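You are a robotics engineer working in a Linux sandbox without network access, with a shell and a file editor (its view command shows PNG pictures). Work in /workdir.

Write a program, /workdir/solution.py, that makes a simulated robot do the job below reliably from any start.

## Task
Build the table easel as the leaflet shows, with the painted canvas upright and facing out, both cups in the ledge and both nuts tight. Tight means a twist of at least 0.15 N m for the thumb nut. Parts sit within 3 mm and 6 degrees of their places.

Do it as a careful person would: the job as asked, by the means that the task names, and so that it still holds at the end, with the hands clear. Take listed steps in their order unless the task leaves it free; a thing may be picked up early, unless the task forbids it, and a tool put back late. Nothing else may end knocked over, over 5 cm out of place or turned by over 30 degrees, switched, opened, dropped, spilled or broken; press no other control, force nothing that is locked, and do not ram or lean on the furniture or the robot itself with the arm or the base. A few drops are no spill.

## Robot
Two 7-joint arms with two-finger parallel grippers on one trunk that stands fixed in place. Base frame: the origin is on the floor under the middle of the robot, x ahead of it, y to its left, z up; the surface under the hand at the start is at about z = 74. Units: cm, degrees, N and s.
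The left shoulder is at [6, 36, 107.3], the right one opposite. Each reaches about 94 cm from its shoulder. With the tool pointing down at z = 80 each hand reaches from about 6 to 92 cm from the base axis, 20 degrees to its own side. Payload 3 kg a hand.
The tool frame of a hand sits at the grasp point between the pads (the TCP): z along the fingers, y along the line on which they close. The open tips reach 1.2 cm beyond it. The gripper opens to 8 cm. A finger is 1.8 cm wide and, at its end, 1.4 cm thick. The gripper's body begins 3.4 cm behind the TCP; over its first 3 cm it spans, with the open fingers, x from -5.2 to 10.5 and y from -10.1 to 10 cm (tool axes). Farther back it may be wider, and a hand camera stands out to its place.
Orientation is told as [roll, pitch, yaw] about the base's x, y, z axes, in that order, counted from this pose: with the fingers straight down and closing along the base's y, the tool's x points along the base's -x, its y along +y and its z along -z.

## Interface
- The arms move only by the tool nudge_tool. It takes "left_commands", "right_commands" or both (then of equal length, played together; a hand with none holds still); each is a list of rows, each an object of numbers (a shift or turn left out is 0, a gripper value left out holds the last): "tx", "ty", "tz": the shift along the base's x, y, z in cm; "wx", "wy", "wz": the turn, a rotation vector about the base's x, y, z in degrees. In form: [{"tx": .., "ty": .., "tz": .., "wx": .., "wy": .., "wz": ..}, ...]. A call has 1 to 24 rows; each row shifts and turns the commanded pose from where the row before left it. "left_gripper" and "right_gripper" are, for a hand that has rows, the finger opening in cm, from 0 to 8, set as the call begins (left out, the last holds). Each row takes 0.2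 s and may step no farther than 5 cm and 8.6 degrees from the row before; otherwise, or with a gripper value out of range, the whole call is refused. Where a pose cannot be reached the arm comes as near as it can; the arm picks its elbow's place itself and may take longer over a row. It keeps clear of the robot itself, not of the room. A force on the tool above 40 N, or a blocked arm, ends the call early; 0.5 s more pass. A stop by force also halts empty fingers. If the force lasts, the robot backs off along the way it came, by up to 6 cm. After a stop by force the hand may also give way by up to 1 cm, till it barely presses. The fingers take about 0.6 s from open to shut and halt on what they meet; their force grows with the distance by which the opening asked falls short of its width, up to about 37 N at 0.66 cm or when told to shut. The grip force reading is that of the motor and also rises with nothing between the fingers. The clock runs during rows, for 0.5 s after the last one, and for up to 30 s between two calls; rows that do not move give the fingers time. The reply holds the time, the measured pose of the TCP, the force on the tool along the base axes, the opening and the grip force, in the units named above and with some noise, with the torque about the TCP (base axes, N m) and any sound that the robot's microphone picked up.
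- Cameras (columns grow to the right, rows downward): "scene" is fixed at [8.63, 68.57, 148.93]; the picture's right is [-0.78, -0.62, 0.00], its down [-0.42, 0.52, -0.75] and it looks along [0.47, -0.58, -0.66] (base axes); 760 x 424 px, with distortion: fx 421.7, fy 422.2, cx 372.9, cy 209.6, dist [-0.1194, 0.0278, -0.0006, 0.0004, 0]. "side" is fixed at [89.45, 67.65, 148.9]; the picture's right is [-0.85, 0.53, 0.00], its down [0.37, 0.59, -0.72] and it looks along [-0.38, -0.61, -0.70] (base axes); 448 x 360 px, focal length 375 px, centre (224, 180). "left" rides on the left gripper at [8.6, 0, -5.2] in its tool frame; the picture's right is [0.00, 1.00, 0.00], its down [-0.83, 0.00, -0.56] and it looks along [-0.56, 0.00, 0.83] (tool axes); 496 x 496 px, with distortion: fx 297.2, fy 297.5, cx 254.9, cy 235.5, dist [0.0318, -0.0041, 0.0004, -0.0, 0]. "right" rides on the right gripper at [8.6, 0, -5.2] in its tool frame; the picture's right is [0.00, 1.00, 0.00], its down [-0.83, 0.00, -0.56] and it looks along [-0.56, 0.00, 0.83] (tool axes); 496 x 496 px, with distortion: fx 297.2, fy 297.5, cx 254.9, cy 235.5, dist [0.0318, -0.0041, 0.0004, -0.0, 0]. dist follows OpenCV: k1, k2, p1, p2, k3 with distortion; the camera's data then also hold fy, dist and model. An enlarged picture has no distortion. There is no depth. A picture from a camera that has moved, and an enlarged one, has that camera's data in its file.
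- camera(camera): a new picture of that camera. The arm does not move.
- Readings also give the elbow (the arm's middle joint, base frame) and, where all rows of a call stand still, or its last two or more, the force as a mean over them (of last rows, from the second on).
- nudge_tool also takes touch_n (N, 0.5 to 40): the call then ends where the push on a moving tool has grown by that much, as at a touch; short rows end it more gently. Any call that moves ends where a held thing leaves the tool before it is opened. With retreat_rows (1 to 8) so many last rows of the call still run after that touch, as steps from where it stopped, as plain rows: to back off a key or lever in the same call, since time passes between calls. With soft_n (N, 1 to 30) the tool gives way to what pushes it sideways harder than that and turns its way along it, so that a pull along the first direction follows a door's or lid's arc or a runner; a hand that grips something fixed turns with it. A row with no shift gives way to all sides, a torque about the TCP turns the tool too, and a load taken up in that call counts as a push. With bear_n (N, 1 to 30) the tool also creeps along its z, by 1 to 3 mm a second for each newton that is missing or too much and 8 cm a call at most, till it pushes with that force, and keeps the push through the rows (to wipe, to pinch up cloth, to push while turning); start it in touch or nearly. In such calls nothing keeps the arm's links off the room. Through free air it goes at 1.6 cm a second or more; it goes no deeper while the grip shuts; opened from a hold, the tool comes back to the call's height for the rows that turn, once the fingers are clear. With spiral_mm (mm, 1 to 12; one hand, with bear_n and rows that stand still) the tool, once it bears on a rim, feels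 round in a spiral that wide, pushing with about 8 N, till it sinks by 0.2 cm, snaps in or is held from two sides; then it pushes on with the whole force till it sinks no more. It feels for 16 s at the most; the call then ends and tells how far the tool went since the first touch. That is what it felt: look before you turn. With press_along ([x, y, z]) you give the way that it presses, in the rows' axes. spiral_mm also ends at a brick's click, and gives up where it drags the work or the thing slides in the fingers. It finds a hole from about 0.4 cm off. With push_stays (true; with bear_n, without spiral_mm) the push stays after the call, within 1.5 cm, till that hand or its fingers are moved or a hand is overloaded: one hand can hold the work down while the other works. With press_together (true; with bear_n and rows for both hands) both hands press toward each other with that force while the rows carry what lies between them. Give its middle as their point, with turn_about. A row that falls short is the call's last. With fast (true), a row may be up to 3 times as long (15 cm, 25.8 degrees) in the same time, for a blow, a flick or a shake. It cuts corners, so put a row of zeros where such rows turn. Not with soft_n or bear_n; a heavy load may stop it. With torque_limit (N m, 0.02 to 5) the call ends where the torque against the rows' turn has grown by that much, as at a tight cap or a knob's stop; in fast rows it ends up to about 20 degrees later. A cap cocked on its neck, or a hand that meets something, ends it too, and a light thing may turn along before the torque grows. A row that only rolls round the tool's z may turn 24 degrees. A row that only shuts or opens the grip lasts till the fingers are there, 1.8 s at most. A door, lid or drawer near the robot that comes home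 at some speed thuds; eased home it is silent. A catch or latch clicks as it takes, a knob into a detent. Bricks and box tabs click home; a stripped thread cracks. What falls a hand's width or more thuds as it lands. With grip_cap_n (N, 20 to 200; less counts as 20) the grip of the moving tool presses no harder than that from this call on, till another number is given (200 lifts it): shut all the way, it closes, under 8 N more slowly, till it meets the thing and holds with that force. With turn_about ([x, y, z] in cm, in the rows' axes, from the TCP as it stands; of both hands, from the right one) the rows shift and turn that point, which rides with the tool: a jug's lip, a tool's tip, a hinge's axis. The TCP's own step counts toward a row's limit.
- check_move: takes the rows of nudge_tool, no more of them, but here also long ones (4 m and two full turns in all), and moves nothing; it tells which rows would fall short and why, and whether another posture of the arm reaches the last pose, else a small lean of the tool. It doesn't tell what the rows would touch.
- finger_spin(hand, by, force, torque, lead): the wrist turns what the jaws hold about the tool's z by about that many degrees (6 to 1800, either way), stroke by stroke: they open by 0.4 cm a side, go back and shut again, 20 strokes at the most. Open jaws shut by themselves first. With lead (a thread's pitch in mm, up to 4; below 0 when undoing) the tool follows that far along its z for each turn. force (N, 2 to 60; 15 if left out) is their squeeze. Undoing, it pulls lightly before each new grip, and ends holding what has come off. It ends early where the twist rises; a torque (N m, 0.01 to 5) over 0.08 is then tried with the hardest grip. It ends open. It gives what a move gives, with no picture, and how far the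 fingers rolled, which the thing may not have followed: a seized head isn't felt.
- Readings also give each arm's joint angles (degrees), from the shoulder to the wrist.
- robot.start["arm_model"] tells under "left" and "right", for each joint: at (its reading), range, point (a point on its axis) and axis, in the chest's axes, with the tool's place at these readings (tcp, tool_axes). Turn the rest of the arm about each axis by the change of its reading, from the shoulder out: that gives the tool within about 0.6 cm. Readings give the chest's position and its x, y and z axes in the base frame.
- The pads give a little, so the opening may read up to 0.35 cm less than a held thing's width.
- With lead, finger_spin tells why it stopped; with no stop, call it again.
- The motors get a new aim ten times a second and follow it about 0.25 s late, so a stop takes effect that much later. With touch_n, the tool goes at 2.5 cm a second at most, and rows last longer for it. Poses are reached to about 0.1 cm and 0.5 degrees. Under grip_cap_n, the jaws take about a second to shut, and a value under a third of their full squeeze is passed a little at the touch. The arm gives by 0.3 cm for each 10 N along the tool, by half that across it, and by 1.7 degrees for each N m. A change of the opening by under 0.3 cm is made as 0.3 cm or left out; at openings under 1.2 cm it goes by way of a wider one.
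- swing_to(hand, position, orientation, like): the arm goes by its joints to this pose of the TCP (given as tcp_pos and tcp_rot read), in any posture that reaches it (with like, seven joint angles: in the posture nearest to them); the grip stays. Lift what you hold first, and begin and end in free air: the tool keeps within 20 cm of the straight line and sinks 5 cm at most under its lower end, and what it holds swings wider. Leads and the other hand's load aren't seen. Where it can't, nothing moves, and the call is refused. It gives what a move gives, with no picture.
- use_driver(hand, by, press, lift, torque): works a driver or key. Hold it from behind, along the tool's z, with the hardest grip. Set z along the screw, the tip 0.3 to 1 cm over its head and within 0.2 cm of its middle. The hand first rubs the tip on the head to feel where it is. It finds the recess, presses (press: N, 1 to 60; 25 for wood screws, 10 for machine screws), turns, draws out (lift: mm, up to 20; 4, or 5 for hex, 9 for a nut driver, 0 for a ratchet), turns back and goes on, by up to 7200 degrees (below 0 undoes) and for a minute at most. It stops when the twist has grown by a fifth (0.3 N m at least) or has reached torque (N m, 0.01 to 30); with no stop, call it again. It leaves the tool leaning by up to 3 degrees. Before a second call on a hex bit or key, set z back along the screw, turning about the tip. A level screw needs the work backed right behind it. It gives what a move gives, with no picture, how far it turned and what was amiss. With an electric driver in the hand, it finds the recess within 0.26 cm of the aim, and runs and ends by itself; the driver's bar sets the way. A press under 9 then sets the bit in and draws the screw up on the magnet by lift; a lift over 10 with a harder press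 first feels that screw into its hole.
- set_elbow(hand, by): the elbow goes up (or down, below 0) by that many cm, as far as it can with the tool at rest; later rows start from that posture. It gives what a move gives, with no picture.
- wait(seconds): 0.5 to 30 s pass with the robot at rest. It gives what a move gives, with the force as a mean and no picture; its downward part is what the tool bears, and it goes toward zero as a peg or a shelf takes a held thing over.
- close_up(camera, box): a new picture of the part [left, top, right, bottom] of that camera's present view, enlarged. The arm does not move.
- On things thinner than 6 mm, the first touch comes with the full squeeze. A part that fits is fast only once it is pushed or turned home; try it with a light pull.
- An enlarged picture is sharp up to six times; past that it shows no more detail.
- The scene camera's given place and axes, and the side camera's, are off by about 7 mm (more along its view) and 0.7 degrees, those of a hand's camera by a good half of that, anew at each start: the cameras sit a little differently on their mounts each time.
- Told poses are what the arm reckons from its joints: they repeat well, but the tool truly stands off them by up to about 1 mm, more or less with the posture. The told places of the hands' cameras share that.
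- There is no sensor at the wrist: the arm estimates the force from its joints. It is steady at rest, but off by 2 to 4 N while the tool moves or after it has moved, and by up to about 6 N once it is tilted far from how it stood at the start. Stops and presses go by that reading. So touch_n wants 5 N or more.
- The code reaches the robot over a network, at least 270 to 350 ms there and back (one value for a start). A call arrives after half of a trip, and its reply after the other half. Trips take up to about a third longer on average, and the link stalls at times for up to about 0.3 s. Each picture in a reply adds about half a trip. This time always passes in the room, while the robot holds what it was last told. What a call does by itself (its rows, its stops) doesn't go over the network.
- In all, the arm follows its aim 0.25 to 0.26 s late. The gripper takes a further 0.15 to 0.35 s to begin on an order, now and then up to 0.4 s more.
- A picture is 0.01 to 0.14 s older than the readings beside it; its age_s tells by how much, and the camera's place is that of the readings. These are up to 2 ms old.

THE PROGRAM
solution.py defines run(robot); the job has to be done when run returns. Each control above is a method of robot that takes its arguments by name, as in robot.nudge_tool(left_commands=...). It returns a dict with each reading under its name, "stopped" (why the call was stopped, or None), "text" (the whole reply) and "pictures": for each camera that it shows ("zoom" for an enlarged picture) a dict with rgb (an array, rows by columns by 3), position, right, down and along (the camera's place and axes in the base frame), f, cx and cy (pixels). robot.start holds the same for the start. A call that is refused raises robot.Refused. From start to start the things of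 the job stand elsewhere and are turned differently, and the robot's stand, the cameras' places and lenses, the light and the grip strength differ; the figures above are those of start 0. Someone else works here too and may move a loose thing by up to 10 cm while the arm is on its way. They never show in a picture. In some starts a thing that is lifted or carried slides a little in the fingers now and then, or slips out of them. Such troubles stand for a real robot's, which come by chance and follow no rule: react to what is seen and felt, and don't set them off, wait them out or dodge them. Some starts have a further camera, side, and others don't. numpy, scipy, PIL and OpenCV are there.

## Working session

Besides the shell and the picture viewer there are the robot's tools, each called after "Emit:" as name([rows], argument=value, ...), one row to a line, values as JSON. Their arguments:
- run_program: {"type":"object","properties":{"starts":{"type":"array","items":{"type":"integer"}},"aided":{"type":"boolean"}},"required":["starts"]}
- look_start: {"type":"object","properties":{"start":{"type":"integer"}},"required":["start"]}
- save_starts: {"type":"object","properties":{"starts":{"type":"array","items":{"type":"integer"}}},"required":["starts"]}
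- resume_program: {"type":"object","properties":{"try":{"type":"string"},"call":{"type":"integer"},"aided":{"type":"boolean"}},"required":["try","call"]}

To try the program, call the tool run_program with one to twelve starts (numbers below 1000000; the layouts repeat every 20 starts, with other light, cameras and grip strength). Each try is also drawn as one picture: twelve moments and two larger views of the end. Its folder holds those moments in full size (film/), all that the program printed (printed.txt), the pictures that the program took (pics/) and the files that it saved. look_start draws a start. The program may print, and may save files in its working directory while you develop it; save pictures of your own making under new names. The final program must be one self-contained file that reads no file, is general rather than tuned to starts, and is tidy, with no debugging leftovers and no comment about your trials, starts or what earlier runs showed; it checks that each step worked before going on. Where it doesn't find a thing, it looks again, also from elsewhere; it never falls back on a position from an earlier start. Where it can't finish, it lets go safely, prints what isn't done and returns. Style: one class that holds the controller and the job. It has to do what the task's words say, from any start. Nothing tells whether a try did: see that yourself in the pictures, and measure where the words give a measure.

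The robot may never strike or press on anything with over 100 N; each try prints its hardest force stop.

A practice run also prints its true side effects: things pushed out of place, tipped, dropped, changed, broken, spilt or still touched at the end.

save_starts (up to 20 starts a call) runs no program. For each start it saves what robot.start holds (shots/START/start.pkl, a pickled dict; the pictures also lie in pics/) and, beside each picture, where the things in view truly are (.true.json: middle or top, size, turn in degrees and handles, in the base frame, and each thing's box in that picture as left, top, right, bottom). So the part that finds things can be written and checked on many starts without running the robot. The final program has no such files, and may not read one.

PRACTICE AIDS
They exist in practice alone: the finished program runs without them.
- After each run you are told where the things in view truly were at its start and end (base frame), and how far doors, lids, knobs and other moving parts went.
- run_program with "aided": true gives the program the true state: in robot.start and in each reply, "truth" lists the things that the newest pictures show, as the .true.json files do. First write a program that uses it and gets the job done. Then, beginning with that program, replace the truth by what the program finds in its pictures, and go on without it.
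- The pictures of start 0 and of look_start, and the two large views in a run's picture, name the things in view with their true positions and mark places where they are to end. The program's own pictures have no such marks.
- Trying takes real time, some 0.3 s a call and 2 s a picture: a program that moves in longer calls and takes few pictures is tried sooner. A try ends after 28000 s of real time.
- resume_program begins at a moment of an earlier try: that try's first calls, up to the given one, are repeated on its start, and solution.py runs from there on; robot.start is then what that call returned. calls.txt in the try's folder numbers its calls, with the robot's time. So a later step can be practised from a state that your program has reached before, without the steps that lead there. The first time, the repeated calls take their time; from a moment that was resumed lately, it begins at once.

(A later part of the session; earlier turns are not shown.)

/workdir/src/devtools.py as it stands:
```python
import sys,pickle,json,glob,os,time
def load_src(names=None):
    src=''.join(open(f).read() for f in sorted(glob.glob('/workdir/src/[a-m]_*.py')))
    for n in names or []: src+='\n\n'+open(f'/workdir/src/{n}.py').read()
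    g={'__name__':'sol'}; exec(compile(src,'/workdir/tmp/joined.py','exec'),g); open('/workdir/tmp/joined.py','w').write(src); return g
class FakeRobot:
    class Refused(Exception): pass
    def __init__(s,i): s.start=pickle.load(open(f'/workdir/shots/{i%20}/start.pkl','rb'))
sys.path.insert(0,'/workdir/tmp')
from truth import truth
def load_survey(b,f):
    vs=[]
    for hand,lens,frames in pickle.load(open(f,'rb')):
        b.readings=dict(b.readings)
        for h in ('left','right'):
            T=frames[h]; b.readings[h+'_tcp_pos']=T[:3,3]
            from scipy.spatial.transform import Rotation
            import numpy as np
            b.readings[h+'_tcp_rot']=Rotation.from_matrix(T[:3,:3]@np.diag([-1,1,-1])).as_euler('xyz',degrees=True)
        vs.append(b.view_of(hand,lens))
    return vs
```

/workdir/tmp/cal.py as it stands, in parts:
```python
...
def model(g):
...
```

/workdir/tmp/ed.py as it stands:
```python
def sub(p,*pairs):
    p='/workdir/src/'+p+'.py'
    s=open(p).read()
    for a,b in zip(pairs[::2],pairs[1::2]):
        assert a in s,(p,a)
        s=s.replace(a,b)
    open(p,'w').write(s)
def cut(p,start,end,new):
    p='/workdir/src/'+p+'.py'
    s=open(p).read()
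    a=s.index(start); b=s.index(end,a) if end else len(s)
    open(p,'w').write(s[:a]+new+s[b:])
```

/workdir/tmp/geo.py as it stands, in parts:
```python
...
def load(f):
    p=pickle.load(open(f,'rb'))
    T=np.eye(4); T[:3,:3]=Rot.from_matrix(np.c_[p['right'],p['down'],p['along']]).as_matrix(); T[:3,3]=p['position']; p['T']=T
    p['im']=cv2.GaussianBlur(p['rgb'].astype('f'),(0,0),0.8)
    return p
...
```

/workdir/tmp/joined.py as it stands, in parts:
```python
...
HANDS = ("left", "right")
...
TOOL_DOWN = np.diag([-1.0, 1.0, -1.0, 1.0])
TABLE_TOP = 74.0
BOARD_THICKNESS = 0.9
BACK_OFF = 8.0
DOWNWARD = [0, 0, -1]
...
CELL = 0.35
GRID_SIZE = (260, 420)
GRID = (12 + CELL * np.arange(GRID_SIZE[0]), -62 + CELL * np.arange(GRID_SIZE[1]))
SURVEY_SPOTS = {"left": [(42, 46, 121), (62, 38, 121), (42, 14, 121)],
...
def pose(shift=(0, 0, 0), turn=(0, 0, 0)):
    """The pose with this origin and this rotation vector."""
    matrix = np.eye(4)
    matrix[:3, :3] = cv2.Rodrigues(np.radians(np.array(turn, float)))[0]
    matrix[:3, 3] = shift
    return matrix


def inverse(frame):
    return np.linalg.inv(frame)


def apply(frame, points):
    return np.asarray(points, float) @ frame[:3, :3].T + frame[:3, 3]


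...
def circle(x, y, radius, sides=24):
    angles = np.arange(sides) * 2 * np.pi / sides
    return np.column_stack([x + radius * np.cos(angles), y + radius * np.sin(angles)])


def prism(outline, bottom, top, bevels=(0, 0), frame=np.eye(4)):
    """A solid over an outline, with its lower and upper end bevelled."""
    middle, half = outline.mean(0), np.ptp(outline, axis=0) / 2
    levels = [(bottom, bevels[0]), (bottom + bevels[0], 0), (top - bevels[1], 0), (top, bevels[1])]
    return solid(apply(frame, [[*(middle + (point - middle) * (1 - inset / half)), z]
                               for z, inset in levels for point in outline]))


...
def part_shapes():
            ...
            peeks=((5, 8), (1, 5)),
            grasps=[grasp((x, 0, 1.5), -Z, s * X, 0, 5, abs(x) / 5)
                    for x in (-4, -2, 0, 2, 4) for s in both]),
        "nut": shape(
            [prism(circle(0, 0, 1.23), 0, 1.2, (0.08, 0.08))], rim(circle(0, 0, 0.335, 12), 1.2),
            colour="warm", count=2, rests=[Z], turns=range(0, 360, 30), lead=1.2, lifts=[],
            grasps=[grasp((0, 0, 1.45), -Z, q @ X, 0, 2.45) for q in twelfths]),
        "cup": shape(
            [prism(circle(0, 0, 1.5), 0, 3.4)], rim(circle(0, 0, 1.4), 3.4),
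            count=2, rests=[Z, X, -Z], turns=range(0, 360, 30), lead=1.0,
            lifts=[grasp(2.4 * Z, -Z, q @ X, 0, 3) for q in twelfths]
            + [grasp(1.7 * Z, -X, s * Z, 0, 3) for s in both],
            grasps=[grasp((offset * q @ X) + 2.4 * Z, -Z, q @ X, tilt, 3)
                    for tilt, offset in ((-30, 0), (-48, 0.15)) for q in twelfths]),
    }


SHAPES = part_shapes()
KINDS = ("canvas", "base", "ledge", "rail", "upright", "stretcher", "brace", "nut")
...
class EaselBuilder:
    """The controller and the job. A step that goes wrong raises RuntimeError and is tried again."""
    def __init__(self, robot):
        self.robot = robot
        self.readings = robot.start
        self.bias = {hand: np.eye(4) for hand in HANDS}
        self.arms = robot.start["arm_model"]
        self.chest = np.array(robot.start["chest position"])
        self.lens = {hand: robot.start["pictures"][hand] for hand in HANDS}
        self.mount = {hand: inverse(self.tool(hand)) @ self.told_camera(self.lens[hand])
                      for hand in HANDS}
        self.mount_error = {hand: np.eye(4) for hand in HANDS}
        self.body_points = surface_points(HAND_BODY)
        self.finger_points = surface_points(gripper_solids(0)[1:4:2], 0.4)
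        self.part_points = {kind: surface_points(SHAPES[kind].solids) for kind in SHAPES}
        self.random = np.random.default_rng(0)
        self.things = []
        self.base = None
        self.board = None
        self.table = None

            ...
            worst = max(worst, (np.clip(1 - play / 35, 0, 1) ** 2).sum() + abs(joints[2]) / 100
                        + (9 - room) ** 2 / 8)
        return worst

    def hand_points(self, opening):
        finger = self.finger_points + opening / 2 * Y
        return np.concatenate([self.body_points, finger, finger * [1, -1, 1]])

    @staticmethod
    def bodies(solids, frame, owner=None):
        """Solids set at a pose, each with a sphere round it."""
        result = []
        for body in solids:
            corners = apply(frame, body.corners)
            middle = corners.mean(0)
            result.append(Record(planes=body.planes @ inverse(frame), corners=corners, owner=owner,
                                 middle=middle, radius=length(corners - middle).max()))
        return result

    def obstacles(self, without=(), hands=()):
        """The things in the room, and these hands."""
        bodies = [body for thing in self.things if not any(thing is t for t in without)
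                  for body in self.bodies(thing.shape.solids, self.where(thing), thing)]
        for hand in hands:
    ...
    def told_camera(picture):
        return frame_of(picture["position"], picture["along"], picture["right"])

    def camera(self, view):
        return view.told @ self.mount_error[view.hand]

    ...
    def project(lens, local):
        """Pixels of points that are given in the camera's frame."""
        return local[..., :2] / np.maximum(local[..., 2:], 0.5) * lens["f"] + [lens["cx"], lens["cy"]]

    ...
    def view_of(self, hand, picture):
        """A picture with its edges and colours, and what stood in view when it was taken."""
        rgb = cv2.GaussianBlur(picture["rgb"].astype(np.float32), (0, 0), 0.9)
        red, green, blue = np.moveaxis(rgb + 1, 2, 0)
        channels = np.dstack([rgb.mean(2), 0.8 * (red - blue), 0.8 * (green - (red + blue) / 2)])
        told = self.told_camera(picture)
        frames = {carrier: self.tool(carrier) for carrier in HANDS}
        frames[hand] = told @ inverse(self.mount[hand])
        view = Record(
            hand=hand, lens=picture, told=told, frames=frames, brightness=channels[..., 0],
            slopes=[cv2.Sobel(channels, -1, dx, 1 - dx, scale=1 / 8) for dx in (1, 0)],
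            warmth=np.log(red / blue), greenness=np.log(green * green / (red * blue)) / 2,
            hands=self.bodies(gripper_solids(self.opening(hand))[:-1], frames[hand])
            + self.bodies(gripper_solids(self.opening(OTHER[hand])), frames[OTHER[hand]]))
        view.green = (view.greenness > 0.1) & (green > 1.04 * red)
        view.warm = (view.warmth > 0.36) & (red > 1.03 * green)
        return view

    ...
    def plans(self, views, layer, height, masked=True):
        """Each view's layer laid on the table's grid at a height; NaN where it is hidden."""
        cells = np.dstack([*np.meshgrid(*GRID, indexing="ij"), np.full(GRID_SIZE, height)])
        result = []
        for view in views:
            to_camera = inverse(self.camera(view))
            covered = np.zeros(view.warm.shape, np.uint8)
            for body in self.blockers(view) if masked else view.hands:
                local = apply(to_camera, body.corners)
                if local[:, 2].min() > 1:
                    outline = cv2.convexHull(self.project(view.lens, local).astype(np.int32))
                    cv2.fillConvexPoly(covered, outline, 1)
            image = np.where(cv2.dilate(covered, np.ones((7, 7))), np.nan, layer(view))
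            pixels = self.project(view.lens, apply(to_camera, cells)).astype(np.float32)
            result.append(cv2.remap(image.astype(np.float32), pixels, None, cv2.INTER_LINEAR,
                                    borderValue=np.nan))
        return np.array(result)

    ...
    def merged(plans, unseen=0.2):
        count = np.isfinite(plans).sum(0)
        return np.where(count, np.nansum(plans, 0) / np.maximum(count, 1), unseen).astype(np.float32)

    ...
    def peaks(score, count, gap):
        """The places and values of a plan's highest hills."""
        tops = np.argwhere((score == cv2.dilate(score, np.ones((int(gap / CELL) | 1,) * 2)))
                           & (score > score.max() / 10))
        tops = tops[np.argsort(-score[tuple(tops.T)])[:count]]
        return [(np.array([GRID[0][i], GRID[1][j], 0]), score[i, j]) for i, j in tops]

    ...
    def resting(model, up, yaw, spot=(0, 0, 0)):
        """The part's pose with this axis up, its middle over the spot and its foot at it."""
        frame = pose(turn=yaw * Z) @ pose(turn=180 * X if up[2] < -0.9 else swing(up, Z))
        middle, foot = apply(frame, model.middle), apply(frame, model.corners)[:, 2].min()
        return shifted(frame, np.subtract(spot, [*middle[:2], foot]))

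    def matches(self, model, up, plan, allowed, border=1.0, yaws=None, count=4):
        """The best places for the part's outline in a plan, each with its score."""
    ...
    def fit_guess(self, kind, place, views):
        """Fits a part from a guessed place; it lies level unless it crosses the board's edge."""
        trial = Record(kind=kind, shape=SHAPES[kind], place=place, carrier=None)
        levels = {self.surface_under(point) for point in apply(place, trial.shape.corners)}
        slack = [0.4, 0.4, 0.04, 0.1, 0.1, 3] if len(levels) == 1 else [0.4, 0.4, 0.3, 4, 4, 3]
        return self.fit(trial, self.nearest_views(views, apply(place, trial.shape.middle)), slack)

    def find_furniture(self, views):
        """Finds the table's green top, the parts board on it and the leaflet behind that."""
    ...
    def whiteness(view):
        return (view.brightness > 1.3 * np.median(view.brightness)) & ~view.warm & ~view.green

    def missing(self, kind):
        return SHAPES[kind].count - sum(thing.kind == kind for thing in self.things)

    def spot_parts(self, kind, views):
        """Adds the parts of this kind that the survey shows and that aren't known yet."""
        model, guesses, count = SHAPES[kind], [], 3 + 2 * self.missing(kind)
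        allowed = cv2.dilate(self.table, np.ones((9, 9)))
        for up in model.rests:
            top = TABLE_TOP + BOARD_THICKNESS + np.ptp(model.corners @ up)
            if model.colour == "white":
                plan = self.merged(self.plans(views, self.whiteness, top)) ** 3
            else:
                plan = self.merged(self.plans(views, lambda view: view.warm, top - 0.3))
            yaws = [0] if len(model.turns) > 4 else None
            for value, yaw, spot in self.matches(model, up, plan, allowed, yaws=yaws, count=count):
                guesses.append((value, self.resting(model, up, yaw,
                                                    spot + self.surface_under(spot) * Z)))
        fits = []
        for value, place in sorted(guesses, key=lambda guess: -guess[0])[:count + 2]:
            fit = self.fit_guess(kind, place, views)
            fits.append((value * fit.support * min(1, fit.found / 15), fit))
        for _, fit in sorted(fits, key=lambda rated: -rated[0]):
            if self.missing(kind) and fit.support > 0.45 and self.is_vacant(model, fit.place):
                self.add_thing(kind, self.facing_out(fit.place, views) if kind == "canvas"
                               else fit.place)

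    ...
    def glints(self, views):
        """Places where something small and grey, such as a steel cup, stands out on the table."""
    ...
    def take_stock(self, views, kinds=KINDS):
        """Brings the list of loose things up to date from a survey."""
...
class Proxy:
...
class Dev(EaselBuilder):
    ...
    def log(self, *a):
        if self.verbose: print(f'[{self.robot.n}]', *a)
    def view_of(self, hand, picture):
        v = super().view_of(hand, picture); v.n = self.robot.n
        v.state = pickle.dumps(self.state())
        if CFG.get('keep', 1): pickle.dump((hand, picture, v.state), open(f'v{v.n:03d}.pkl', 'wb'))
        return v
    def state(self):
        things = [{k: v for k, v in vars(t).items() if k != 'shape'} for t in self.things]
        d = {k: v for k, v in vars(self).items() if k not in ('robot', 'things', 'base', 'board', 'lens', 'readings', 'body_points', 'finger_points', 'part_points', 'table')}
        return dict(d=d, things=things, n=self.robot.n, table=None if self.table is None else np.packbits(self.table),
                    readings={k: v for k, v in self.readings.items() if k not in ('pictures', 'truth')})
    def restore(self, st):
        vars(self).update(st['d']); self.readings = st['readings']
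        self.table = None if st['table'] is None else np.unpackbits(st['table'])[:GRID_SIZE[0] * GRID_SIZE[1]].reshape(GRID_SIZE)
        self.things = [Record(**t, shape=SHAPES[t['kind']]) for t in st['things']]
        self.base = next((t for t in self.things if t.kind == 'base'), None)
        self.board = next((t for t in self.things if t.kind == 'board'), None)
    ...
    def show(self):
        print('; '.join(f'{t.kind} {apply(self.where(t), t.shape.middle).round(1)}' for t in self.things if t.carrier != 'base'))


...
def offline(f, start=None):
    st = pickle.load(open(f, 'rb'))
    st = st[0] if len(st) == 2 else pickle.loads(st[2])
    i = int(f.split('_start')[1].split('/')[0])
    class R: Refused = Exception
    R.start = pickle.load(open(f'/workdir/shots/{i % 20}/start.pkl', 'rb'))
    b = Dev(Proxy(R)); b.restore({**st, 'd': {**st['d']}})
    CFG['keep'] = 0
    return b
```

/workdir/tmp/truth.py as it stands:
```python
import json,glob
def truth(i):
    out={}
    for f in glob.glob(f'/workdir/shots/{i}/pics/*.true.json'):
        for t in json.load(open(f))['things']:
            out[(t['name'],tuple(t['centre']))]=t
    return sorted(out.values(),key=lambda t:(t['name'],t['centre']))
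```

```bash
cd /workdir && cat > tmp/q.py <<'E'
import sys; sys.path.insert(0,'src')
from devtools import *
globals().update(load_src(['x_dev']))
b=offline('runs/026_start11/v071.pkl')
hand,pic,st=pickle.load(open('runs/026_start11/v071.pkl','rb'))
print(hand,pic['position'],pic['along']); b.show()
print([(t['name'],t['centre'],t['yaw']) for t in truth(11) if 'cup' not in t['name'] and 'brace' not in t['name']])
E
python3 tmp/q.py
```

```text
left [55.94  0.96 92.2 ] [ 0.54  0.54 -0.65]
board [47.1 22.1 74.4]; leaflet [80.8  9.3 87.2]; base [54.1 23.1 76.3]; ledge [55.2 47.3 75.8]; rail [50.3  0.5 75.8]; upright [40.3 47.7 75.8]; upright [35.3 47.7 75.8]; stretcher [45.  44.1 75.8]; brace [36.2  8.1 75.6]; brace [ 36.1 -15.   75.6]; brace [36.2  0.4 75.6]; brace [36.1 -7.3 75.6]; nut [43.2  2.6 75.5]; nut [43.2  8.5 75.4]
[('canvas ledge', [55.2, 47.3, 75.8], -90.0), ('clamp rail', [50.3, 0.6, 75.8], -90.0), ('easel base', [54.1, 23.2, 76.2], -94.0), ('front stretcher', [45.1, 44.1, 75.8], -90.0), ('long grey parts board', [47.2, 22.1, 75.0], -90.0), ('painted canvas', [58.5, 0.0, 82.4], -90.0), ('thumb nut', [43.2, 2.6, 75.5], 90.0), ('thumb nut', [43.3, 8.6, 75.5], 90.0), ('upright', [35.4, 47.7, 75.8], -166.0), ('upright', [40.4, 47.7, 75.8], -166.0)]
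```

View /workdir/shots/11/pics/000_scene.png

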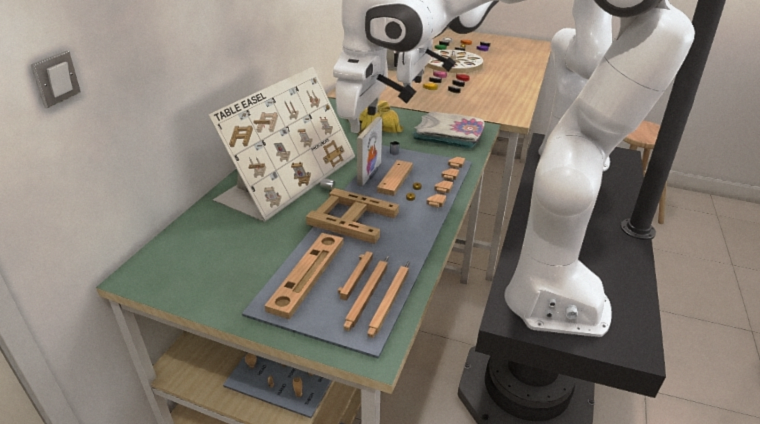

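```bash
cd /workdir && ls runs/026_start11/v0*.pkl | head -14 | tr '\n' ' '; cat > tmp/common.py <<'E'
import sys; sys.path.insert(0,'/workdir/src')
from devtools import *
G=load_src(['x_dev']); globals().update(G)
def getview(b,d,n):
    keep=b.state()
    hand,pic,st=pickle.load(open(f'{d}/v{n:03d}.pkl','rb')); b.restore(pickle.loads(st)); v=EaselBuilder.view_of(b,hand,pic); v.n=n
    b.restore(keep); return v
def numbers(d): return [int(f[-7:-4]) for f in sorted(glob.glob(d+'/v???.pkl'))]
E
cat > tmp/q.py <<'E'
from common import *
ims=[]
for s in (0,3,11,12,13,19):
    d=f'runs/026_start{s}'; b=offline(d+'/state_-1.pkl'); print(s,[t.kind for t in b.things if t.kind in('canvas','holder')],{k:b.missing(k) for k in KINDS if b.missing(k)})
    vs=[getview(b,d,n) for n in numbers(d)[:6]]
    b.things=[t for t in b.things if t.kind in ('board','leaflet')]
    m=SHAPES['canvas']; plan=b.merged(b.plans(vs,b.whiteness,89.9))**3
    for value,yaw,spot in b.matches(m,Z,plan,cv2.dilate(b.table,np.ones((9,9))),count=5):
        f=b.fit_guess('canvas',b.resting(m,Z,yaw,spot+74.9*Z),vs); print('   %.2f'%value,yaw,spot,'%.2f %d'%(f.support,f.found))
    if s==11: cv2.imwrite('tmp/a.png',np.vstack([np.hstack([np.ascontiguousarray(v.lens['rgb'][::-1,::-1,::-1]) for v in vs[3:]]),np.hstack([np.dstack([255*np.uint8(b.whiteness(v))[::-1,::-1]]*3) for v in vs[3:]])]))
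E
PYTHONPATH=tmp python3 tmp/q.py
```

```text
runs/026_start11/v006.pkl runs/026_start11/v009.pkl runs/026_start11/v012.pkl runs/026_start11/v017.pkl runs/026_start11/v020.pkl runs/026_start11/v023.pkl runs/026_start11/v029.pkl runs/026_start11/v032.pkl runs/026_start11/v035.pkl runs/026_start11/v038.pkl runs/026_start11/v041.pkl runs/026_start11/v047.pkl runs/026_start11/v050.pkl runs/026_start11/v053.pkl Traceback (most recent call last):
  File "/workdir/tmp/q.py", line 1, in <module>
    from common import *
  File "/workdir/tmp/common.py", line 3, in <module>
    G=load_src(['x_dev']); globals().update(G)
  File "/workdir/src/devtools.py", line 5, in load_src
    g={'__name__':'sol'}; exec(compile(src,'/workdir/tmp/joined.py','exec'),g); open('/workdir/tmp/joined.py','w').write(src); return g
                          ~~~~^^^^^^^^^^^^^^^^^^^^^^^^^^^^^^^^^^^^^^^^^^^^^^^^
  File "/workdir/tmp/joined.py", line 9, in <module>
    import cv2
ModuleNotFoundError: No module named 'cv2'
```

View /workdir/tmp/a.png

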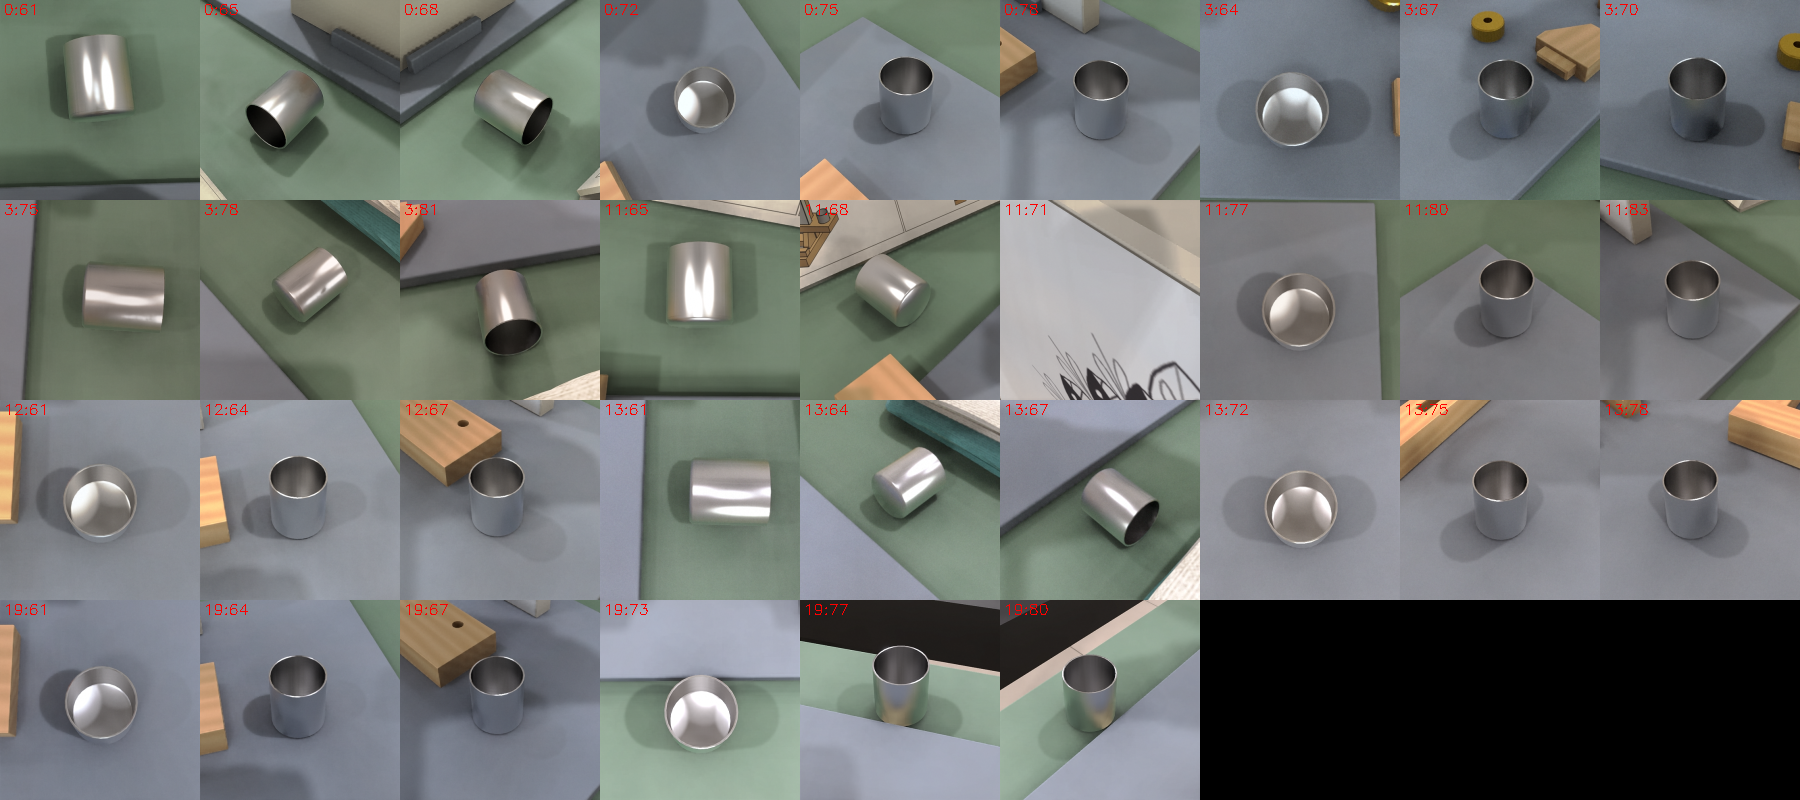

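```bash
cd /workdir && python3 tmp/q.py
```

```text
0 ['canvas', 'holder'] {}
   0.72 93.33333333333334 [ 64.5  -14.75   0.  ] 0.93 164
   0.72 273.33333333333337 [ 64.5  -14.75   0.  ] 0.93 164
   0.42 3.3333333333333335 [ 41.75 -38.2    0.  ] 0.12 11
   0.42 183.33333333333334 [ 41.75 -38.2    0.  ] 0.12 11
   0.42 173.33333333333334 [ 46.3  -38.55   0.  ] 0.16 17
3 ['canvas', 'holder'] {}
   0.77 90.0 [ 57.5  -14.75   0.  ] 0.96 146
   0.77 270.0 [ 57.5  -14.75   0.  ] 0.96 146
   0.55 3.3333333333333335 [ 43.15 -37.85   0.  ] 0.15 16
   0.55 183.33333333333334 [ 43.15 -37.85   0.  ] 0.15 16
   0.45 126.66666666666667 [ 90.05 -53.6    0.  ] 0.02 0
11 [] {'canvas': 1}
   0.83 80.0 [99.15  8.35  0.  ] 0.00 0
   0.83 260.0 [99.15  8.35  0.  ] 0.00 0
   0.82 80.0 [98.1   2.75  0.  ] 0.14 3
   0.82 260.0 [98.1   2.75  0.  ] 0.13 3
   0.61 83.33333333333334 [99.5  11.15  0.  ] 0.63 7
12 ['canvas', 'holder'] {}
   0.73 90.0 [59.95 -3.9   0.  ] 0.87 169
   0.73 270.0 [59.95 -3.9   0.  ] 0.87 169
   0.56 3.3333333333333335 [ 42.8 -30.5   0. ] 0.18 22
   0.56 183.33333333333334 [ 42.8 -30.5   0. ] 0.14 18
   0.53 3.3333333333333335 [ 43.15 -41.     0.  ] 0.28 27
13 ['canvas', 'holder'] {}
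   0.61 90.0 [70.45 -0.05  0.  ] 0.72 126
   0.61 270.0 [70.45 -0.05  0.  ] 0.72 126
   0.57 86.66666666666667 [89.  58.4  0. ] 0.09 9
   0.57 266.6666666666667 [89.  58.4  0. ] 0.09 9
   0.52 30.0 [84.45 68.55  0.  ] 0.11 10
19 [] {'canvas': 1, 'brace': 2}
   0.58 3.3333333333333335 [ 39.3 -27.    0. ] 0.23 23
   0.58 183.33333333333334 [ 39.3 -27.    0. ] 0.23 22
   0.54 0.0 [ 38.95 -37.5    0.  ] 0.37 30
   0.54 180.0 [ 38.95 -37.5    0.  ] 0.36 29
   0.48 133.33333333333334 [ 89.   -53.25   0.  ] 0.04 2
```

View /workdir/tmp/a.png

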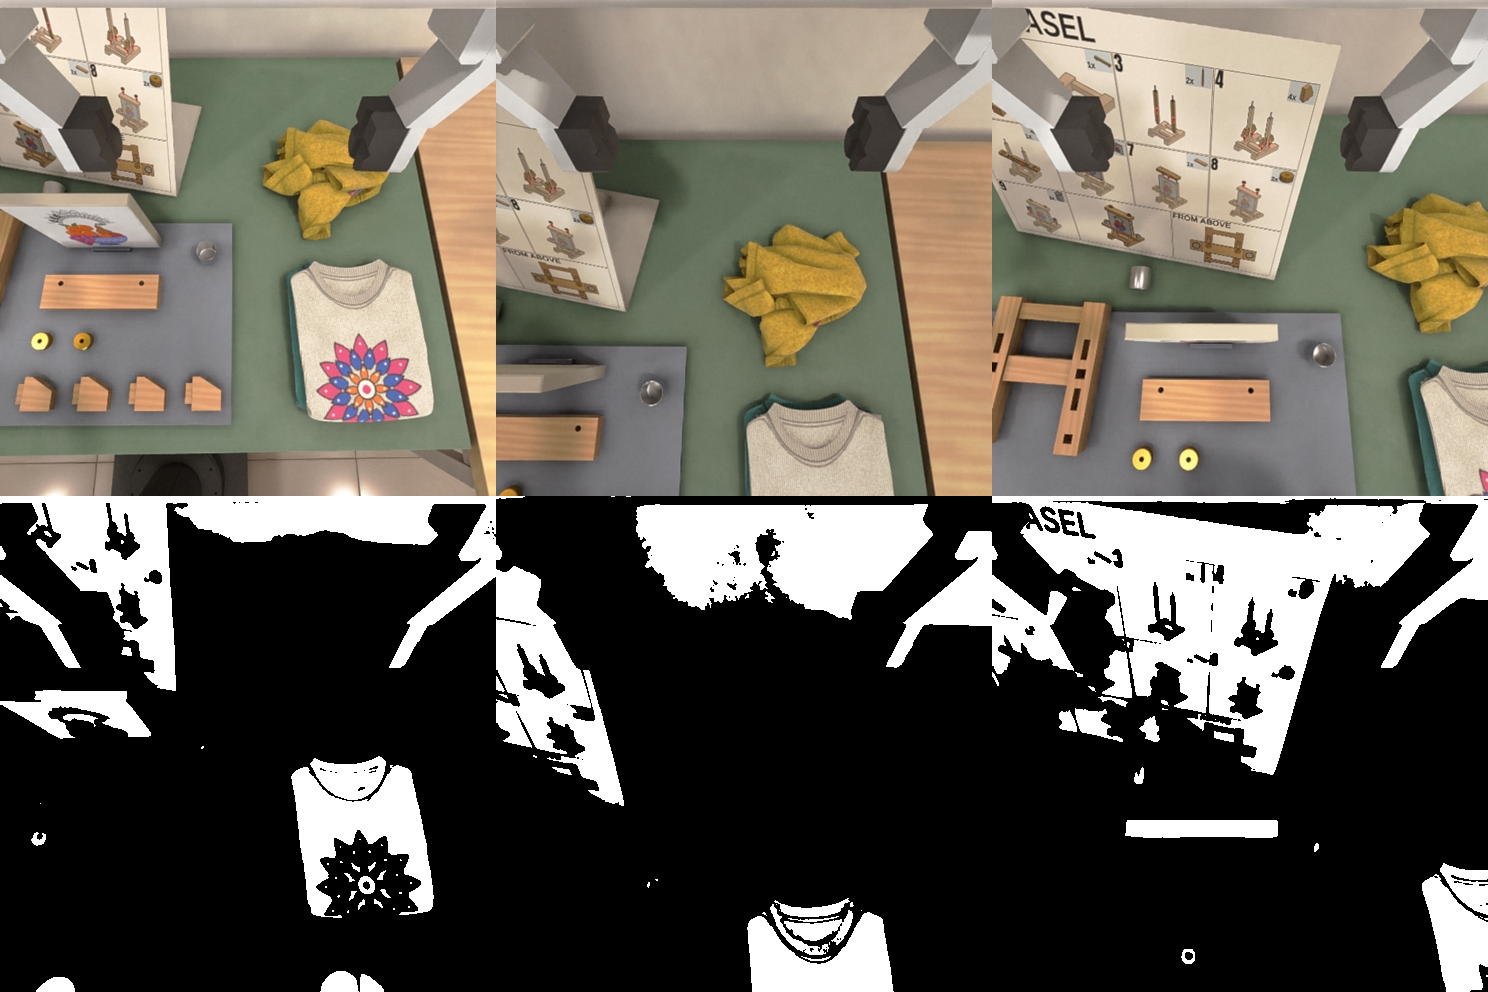

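```bash
cd /workdir && df -h /workdir | tail -1; cat > tmp/q.py <<'E'
from common import *
d=f'runs/026_start19'; b=offline(d+'/state_-1.pkl'); b.show()
print([(t['name'],t['centre'],t['yaw']) for t in truth(19) if t['name'] in ('painted canvas',) or 'brace' in t['name'] or 'board' in t['name']])
vs=[getview(b,d,n) for n in numbers(d)[:6]]
R=lambda a: cv2.resize(np.ascontiguousarray(a[::-1,::-1]),(400,400))
cv2.imwrite('tmp/a.png',np.vstack([np.hstack([R(v.lens['rgb'][:,:,::-1]) for v in vs[2:]]),np.hstack([R(255*np.uint8(np.dstack([b.whiteness(v),v.green,v.warm]))) for v in vs[2:]])]))
E
python3 tmp/q.py
```

```text
/dev/vda        252G  2.7G   79G   4% /
board [44.2 22.  74.4]; leaflet [79.2 11.1 87.2]; base [46.3 22.  76.2]; ledge [60.6 44.9 75.7]; rail [47.5  0.5 75.8]; upright [32.3 47.6 75.7]; upright [37.3 47.5 75.7]; stretcher [42.  44.  75.8]; brace [ 33.4 -15.1  75.6]; brace [33.4 -7.4 75.6]; nut [40.4  8.5 75.5]; nut [40.3  2.6 75.4]
[('corner brace', [33.4, -15.1, 75.6], -111.0), ('corner brace', [33.4, -7.4, 75.6], -111.0), ('corner brace', [33.4, 0.3, 75.6], -111.0), ('corner brace', [33.4, 8.0, 75.6], -111.0), ('long grey parts board', [44.2, 22.0, 75.0], -90.0), ('painted canvas', [55.7, 0.0, 82.4], -90.0)]
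```

View /workdir/tmp/a.png

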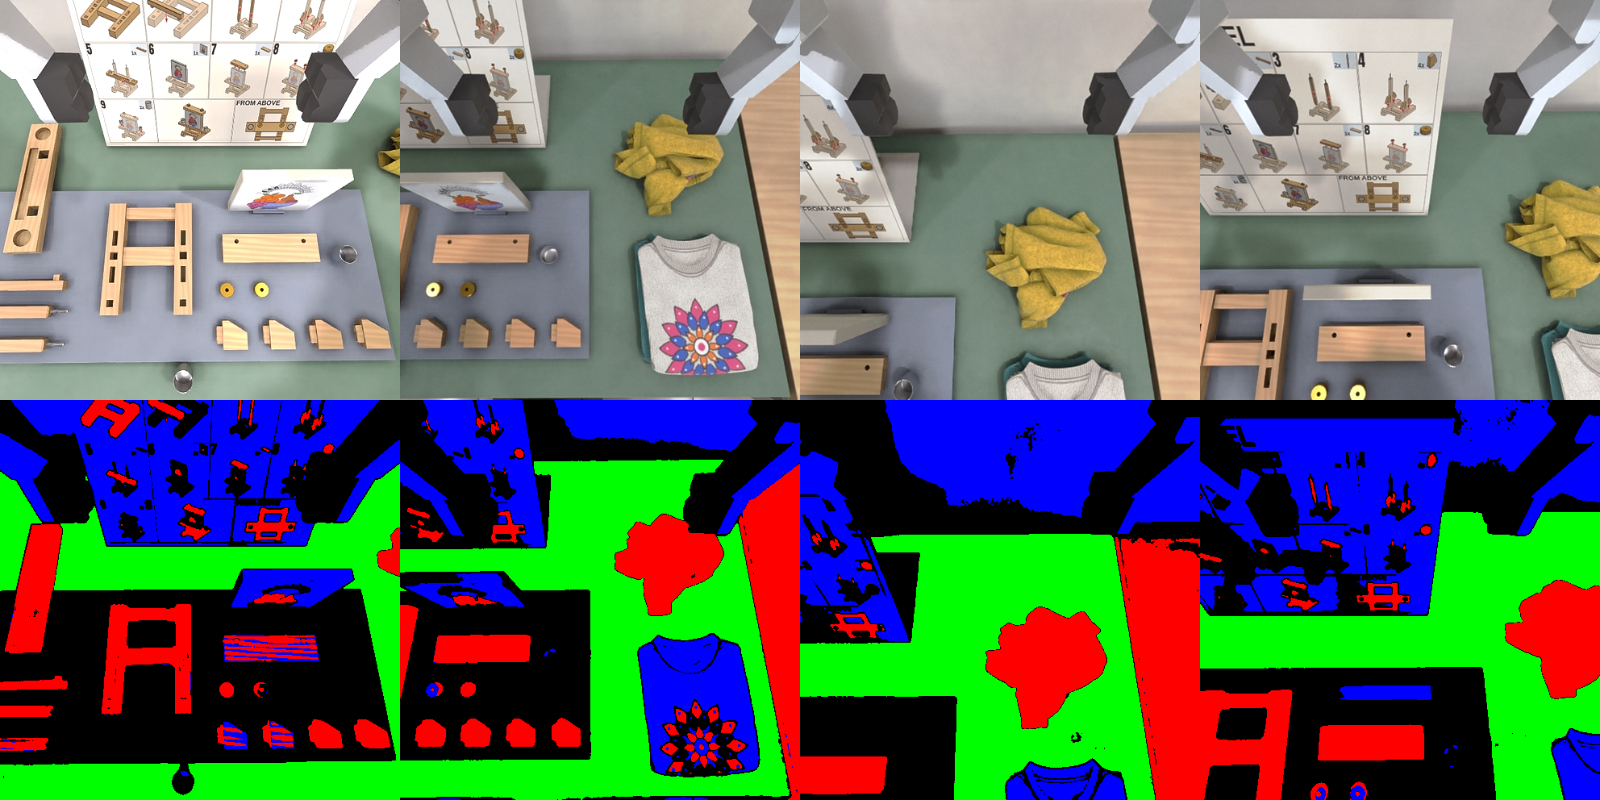

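```bash
cd /workdir && cat > tmp/q.py <<'E'
from common import *
import glob
for i in sorted(int(f.split('/')[-1]) for f in glob.glob('shots/*')):
    st=pickle.load(open(f'shots/{i}/start.pkl','rb')); T=truth(i); line=f'{i:3d}'
    for hand in HANDS:
        p=st['pictures'][hand]; rgb=cv2.GaussianBlur(p['rgb'].astype(np.float32),(0,0),.9)+1
        r,g,bl=np.moveaxis(rgb,2,0); w=np.log(r/bl); gr=np.log(g*g/(r*bl))/2; br=rgb.mean(2)
        green=(gr>.1)&(g>1.04*r); green[300:]=0
        cam=EaselBuilder.told_camera(p)
        def at(pts):
            l=apply(inverse(cam),pts); px=EaselBuilder.project(p,l).astype(int); ok=(px>2).all(1)&(px[:,0]<494)&(px[:,1]<310)&(l[:,2]>2); return px[ok][:,1],px[ok][:,0]
        bd=next(t for t in T if 'board' in t['name']); F=pose(bd['centre'],bd['yaw']*Z)
        i_b=at(apply(F,[(x,y,-.1) for x in range(-39,40) for y in range(-13,14)]))
        wood=[np.array(t['centre'])+[dx,dy,.7] for t in T if t['name'] in('clamp rail','corner brace','upright','front stretcher') for dx in(-.3,0,.3) for dy in (-.3,0,.3)]
        i_w=at(np.array(wood))
        cv=next(t for t in T if 'canvas'==t['name'][-6:]); i_c=at(apply(pose(cv['centre'],cv['yaw']*Z),[(x,0,7.5) for x in range(-6,7)]))
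        m=lambda a,ix,q=50: np.percentile(a[ix],q) if len(a[ix])>3 else np.nan
        line+=' | n%5d G w%5.2f g%4.2f b%3.0f  B w%5.2f g%5.2f b%3.0f W w%4.2f b%3.0f C w%5.2f b%3.0f'%(green.sum(),m(w,green),m(gr,green),m(br,green),m(w,i_b),m(gr,i_b),m(br,i_b),m(w,i_w,20),m(br,i_w),m(w,i_c),m(br,i_c))
    print(line)
E
python3 tmp/q.py
```

```text
Traceback (most recent call last):
  File "/workdir/tmp/q.py", line 12, in <module>
    bd=next(t for t in T if 'board' in t['name']); F=pose(bd['centre'],bd['yaw']*Z)
StopIteration
```

```bash
cd /workdir && sed -i "s/bd=next(t for t in T if 'board' in t\['name'\]);/bd=next((t for t in T if 'board' in t['name']),dict(centre=[55,15,75],yaw=-90));/" tmp/q.py && python3 tmp/q.py
```

```text
  0 | n44494 G w 0.10 g0.17 b 90  B w 0.01 g-0.02 b 98 W w0.62 b113 C w  nan bnan | n46493 G w 0.02 g0.17 b108  B w-0.09 g-0.01 b108 W w0.50 b124 C w 0.11 b137
  1 | n31064 G w-0.00 g0.15 b111  B w-0.09 g-0.02 b126 W w0.56 b156 C w  nan bnan | n43021 G w-0.02 g0.15 b109  B w-0.12 g-0.03 b133 W w0.51 b156 C w 0.11 b156
  2 | n34022 G w 0.04 g0.14 b122  B w-0.02 g-0.01 b128 W w0.59 b174 C w  nan bnan | n41600 G w 0.06 g0.14 b118  B w-0.04 g-0.02 b139 W w0.62 b174 C w  nan bnan
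  3 | n20643 G w-0.02 g0.17 b100  B w-0.12 g-0.00 b110 W w-0.11 b133 C w 0.09 b145 | n60545 G w 0.11 g0.15 b 98  B w-0.01 g-0.03 b118 W w0.63 b141 C w 0.21 b134
  4 | n13132 G w 0.18 g0.16 b116  B w 0.10 g-0.00 b125 W w0.72 b177 C w  nan bnan | n44715 G w 0.17 g0.17 b106  B w 0.04 g-0.01 b119 W w0.73 b159 C w 0.30 b161
  5 | n46918 G w 0.05 g0.15 b 97  B w-0.04 g-0.02 b111 W w nan bnan C w  nan bnan | n47338 G w-0.03 g0.15 b113  B w-0.13 g-0.02 b128 W w0.54 b182 C w 0.09 b148
  6 | n41950 G w 0.14 g0.16 b106  B w 0.13 g-0.00 b120 W w nan bnan C w  nan bnan | n39694 G w 0.12 g0.15 b124  B w 0.07 g-0.02 b134 W w0.63 b174 C w  nan bnan
  7 | n11877 G w-0.05 g0.12 b109  B w-0.13 g-0.04 b124 W w0.51 b143 C w  nan bnan | n42152 G w 0.03 g0.18 b115  B w-0.06 g 0.01 b115 W w0.58 b140 C w  nan bnan
  8 | n23354 G w 0.05 g0.13 b115  B w 0.01 g-0.02 b124 W w0.62 b161 C w  nan bnan | n52172 G w-0.02 g0.13 b120  B w-0.10 g-0.02 b125 W w0.57 b169 C w  nan bnan
  9 | n16008 G w 0.06 g0.17 b 99  B w-0.04 g-0.01 b122 W w0.60 b157 C w 0.21 b180 | n57233 G w 0.09 g0.16 b106  B w-0.03 g-0.02 b114 W w0.62 b136 C w 0.22 b155
 10 | n27316 G w 0.11 g0.17 b107  B w 0.01 g-0.01 b125 W w0.33 b160 C w  nan bnan | n41932 G w-0.00 g0.18 b 99  B w-0.12 g-0.00 b114 W w0.54 b135 C w 0.17 b174
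 11 | n24811 G w 0.04 g0.15 b122  B w-0.04 g-0.02 b130 W w0.60 b174 C w  nan bnan | n38822 G w 0.10 g0.16 b 94  B w-0.01 g-0.02 b117 W w0.66 b147 C w 0.26 b160
 12 | n47985 G w 0.04 g0.17 b101  B w-0.06 g 0.00 b115 W w nan bnan C w  nan bnan | n74152 G w 0.05 g0.16 b105  B w-0.02 g 0.02 b120 W w nan bnan C w  nan bnan
 13 | n38364 G w 0.06 g0.14 b123  B w-0.01 g-0.02 b133 W w0.62 b166 C w  nan bnan | n44564 G w 0.00 g0.13 b139  B w-0.10 g-0.03 b164 W w0.54 b192 C w 0.15 b209
 14 | n61096 G w 0.03 g0.17 b 90  B w 0.03 g 0.15 b 95 W w nan bnan C w  nan bnan | n68308 G w-0.07 g0.15 b 95  B w-0.06 g 0.00 b 93 W w0.48 b158 C w  nan bnan
 15 | n31690 G w 0.14 g0.17 b113  B w 0.04 g-0.01 b132 W w nan bnan C w  nan bnan | n50922 G w 0.05 g0.11 b104  B w-0.03 g-0.05 b112 W w0.66 b147 C w  nan bnan
 16 | n30735 G w 0.13 g0.16 b102  B w 0.02 g-0.02 b122 W w0.33 b149 C w 0.19 b147 | n61350 G w 0.16 g0.15 b107  B w 0.04 g-0.03 b122 W w0.70 b171 C w 0.23 b144
 17 | n26684 G w 0.08 g0.15 b 98  B w-0.01 g-0.03 b118 W w0.06 b139 C w 0.15 b141 | n65032 G w 0.12 g0.15 b 96  B w-0.01 g-0.03 b118 W w nan bnan C w  nan bnan
 18 | n45240 G w 0.07 g0.14 b111  B w 0.01 g-0.02 b124 W w nan bnan C w  nan bnan | n67301 G w 0.09 g0.16 b105  B w-0.03 g-0.02 b124 W w nan bnan C w  nan bnan
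 19 | n24974 G w-0.00 g0.14 b140  B w-0.10 g-0.03 b168 W w0.16 b180 C w  nan bnan | n63856 G w-0.03 g0.15 b112  B w-0.13 g-0.03 b130 W w nan bnan C w 0.11 b152
```

```bash
cd /workdir && cat > tmp/e.py <<'E'
from ed import *
sub('a_model','TABLE_TOP = 74.0\n','TABLE_TOP = 74.0\nTABLE_COLOUR = np.array([105, 119, 100])\n',
 'prism(circle(0, 0, 1.5), 0, 3.4)]','prism(circle(0, 0, 1.5), 0, 3.4, (0.1, 0))]')
sub('b_motion','''        self.mount_error = {hand: np.eye(4) for hand in HANDS}
''','''        self.mount_error = {hand: np.eye(4) for hand in HANDS}
        self.gains = {hand: self.white_balance(self.lens[hand]["rgb"]) for hand in HANDS}
''')
sub('c_vision','''    def camera(self, view):''','''    @staticmethod
    def white_balance(rgb):
        """Gains that give the green table top the same colour in any light."""
        red, green, blue = np.moveaxis(rgb + 1.0, 2, 0)
        table = rgb[(green * green > 1.16 * red * blue) & (green > 1.03 * red)]
        return TABLE_COLOUR / np.median(table, axis=0) if len(table) > 2000 else np.ones(3)

    def camera(self, view):''',
'cv2.GaussianBlur(picture["rgb"].astype(np.float32), (0, 0), 0.9)','cv2.GaussianBlur(np.float32(picture["rgb"] * self.gains[hand]), (0, 0), 0.9)',
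'(view.greenness > 0.1) &','(view.greenness > 0.09) &',
'(view.warmth > 0.36) & (red > 1.03 * green)','(view.warmth > 0.32) & (red > 1.02 * green)')
cut('d_find','    @staticmethod\n    def whiteness','    def missing','''    @staticmethod
    def whiteness(view):
        return ((view.brightness > 160) | (view.warmth > 0.08)) & ~view.warm & ~view.green

''')
sub('d_find','''        allowed = cv2.dilate(self.table, np.ones((9, 9)))
        for up in model.rests:
            top = TABLE_TOP + BOARD_THICKNESS + np.ptp(model.corners @ up)
            if model.colour == "white":
                plan = self.merged(self.plans(views, self.whiteness, top)) ** 3
            else:
                plan = self.merged(self.plans(views, lambda view: view.warm, top - 0.3))
            yaws = [0] if len(model.turns) > 4 else None
''','''        allowed, yaws = cv2.dilate(self.table, np.ones((9, 9))), [0] if kind == "nut" else None
        for up in model.rests:
            top = TABLE_TOP + BOARD_THICKNESS + np.ptp(model.corners @ up)
            if kind == "canvas":
                plan = self.merged(self.plans(views, self.whiteness, top)) ** 2
                allowed, yaws = self.near_board(10), range(0, 180, 3)
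            else:
                plan = self.merged(self.plans(views, lambda view: view.warm, top - 0.3))
''','''    def missing(self, kind):''','''    def near_board(self, margin):
        """The cells of the table's grid that lie within a margin round the board."""
        local = np.abs(apply(inverse(self.board.place), CELLS))
        return (local[..., 0] < 41 + margin) & (local[..., 1] < 15 + margin)

    def missing(self, kind):''',
'''        cells = np.dstack([*np.meshgrid(*GRID, indexing="ij"), np.full(GRID_SIZE, height)])
''','','apply(to_camera, cells))','apply(to_camera, CELLS + height * Z))',
'(np.array([GRID[0][i], GRID[1][j], 0]), score[i, j])','(CELLS[i, j], score[i, j])')
sub('a_model','GRID = (12 + CELL * np.arange(GRID_SIZE[0]), -62 + CELL * np.arange(GRID_SIZE[1]))','CELLS = np.dstack([*np.indices(GRID_SIZE), np.zeros(GRID_SIZE)]) * CELL + (12, -62, 0)')
sub('x_dev',"    b = Dev(Proxy(R)); b.restore({**st, 'd': {**st['d']}})","    if os.path.exists(os.path.dirname(f) + '/start.pkl'): R.start = pickle.load(open(os.path.dirname(f) + '/start.pkl', 'rb'))\n    b = Dev(Proxy(R)); b.restore({**st, 'd': {**st['d']}})")
E
python3 tmp/e.py; cat > tmp/q.py <<'E'
from common import *
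ims=[]
for s in (0,3,11,12,13,19):
    d=f'runs/026_start{s}'; b=offline(d+'/state_-1.pkl')
    vs=[getview(b,d,n) for n in numbers(d)[:6]]
    b.things,b.board=[],None; t0=time.time(); b.find_furniture(vs)
    m=SHAPES['canvas']; plan=b.merged(b.plans(vs,b.whiteness,89.9))**2
    print(s,end=': ')
    for value,yaw,spot in b.matches(m,Z,plan,b.near_board(10),yaws=range(0,180,3),count=3):
        f=b.fit_guess('canvas',b.resting(m,Z,yaw,spot+74.9*Z),vs); print('%.2f'%value,yaw,spot[:2].round(),'%.2f %d'%(f.support,f.found),end='; ')
    b.take_stock(vs); print({k:b.missing(k) for k in KINDS if b.missing(k)},[t.kind for t in b.things[:2]],'%.1f'%(time.time()-t0))
    print('   ',[(list(sp[:2].round()),round(float(v),3)) for sp,v in b.glints(vs)[:6]].__repr__().replace('np.float64',''))
    if s==12:
        R=lambda a: cv2.resize(np.ascontiguousarray(a[::-1,::-1]),(400,400))
        cv2.imwrite('tmp/a.png',np.vstack([np.hstack([R(v.lens['rgb'][:,:,::-1]) for v in vs[2:]]),np.hstack([R(255*np.uint8(np.dstack([b.whiteness(v),v.green,v.warm]))) for v in vs[2:]])]))
E
python3 tmp/q.py
```

```text
0: 0.65 93 [ 65. -15.] 0.93 164; 0.52 90 [ 35. -36.] 0.18 12; 0.49 90 [ 30. -35.] 0.21 11; {} ['board', 'leaflet'] 20.0
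    [([(72.0), (-15.0)], 0.049), ([(60.0), (-28.0)], 0.038), ([(38.0), (-45.0)], 0.022), ([(59.0), (-57.0)], 0.018), ([(38.0), (-54.0)], 0.017), ([(59.0), (-44.0)], 0.016)]
3: 0.76 90 [ 58. -15.] 0.96 146; 0.54 3 [ 43. -38.] 0.17 18; 0.52 90 [ 32. -35.] 0.22 15; {} ['board', 'leaflet'] 19.2
    [([(36.0), (1.0)], 0.044), ([(40.0), (-36.0)], 0.042), ([(52.0), (-59.0)], 0.022), ([(34.0), (-44.0)], 0.018), ([(54.0), (-44.0)], 0.016), ([(47.0), (-57.0)], 0.016)]
11: 0.73 90 [59. -0.] 0.84 162; 0.55 6 [ 42. -27.] 0.33 39; 0.51 90 [32. -5.] 0.36 47; {} ['board', 'leaflet'] 19.6
    [([(66.0), (11.0)], 0.047), ([(56.0), (-15.0)], 0.031), ([(54.0), (-31.0)], 0.019), ([(34.0), (-29.0)], 0.013), ([(28.0), (57.0)], 0.012), ([(54.0), (-43.0)], 0.012)]
12: 0.71 90 [60. -4.] 0.87 169; 0.57 6 [ 43. -31.] 0.17 21; 0.48 90 [31. 60.] 0.21 16; {} ['board', 'leaflet'] 19.6
    [([(50.0), (-16.0)], 0.031), ([(54.0), (-36.0)], 0.017), ([(34.0), (-34.0)], 0.014), ([(54.0), (-48.0)], 0.012), ([(28.0), (55.0)], 0.012), ([(65.0), (2.0)], 0.012)]
13: 0.54 90 [71. -0.] 0.73 127; 0.47 33 [84. 70.] 0.23 19; 0.46 12 [37. 68.] 0.09 4; {} ['board', 'leaflet'] 19.9
    [([(56.0), (-22.0)], 0.025), ([(53.0), (26.0)], 0.019), ([(63.0), (-31.0)], 0.014), ([(44.0), (-29.0)], 0.012), ([(38.0), (57.0)], 0.012), ([(42.0), (-38.0)], 0.008)]
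19: 0.83 90 [56. -0.] 0.80 156; 0.56 3 [ 39. -27.] 0.22 22; 0.52 0 [38. 61.] 0.17 11; {} ['board', 'leaflet'] 18.6
    [([(46.0), (-12.0)], 0.037), ([(28.0), (16.0)], 0.024), ([(49.0), (-31.0)], 0.014), ([(29.0), (-29.0)], 0.012), ([(49.0), (-43.0)], 0.01), ([(73.0), (68.0)], 0.009)]
```

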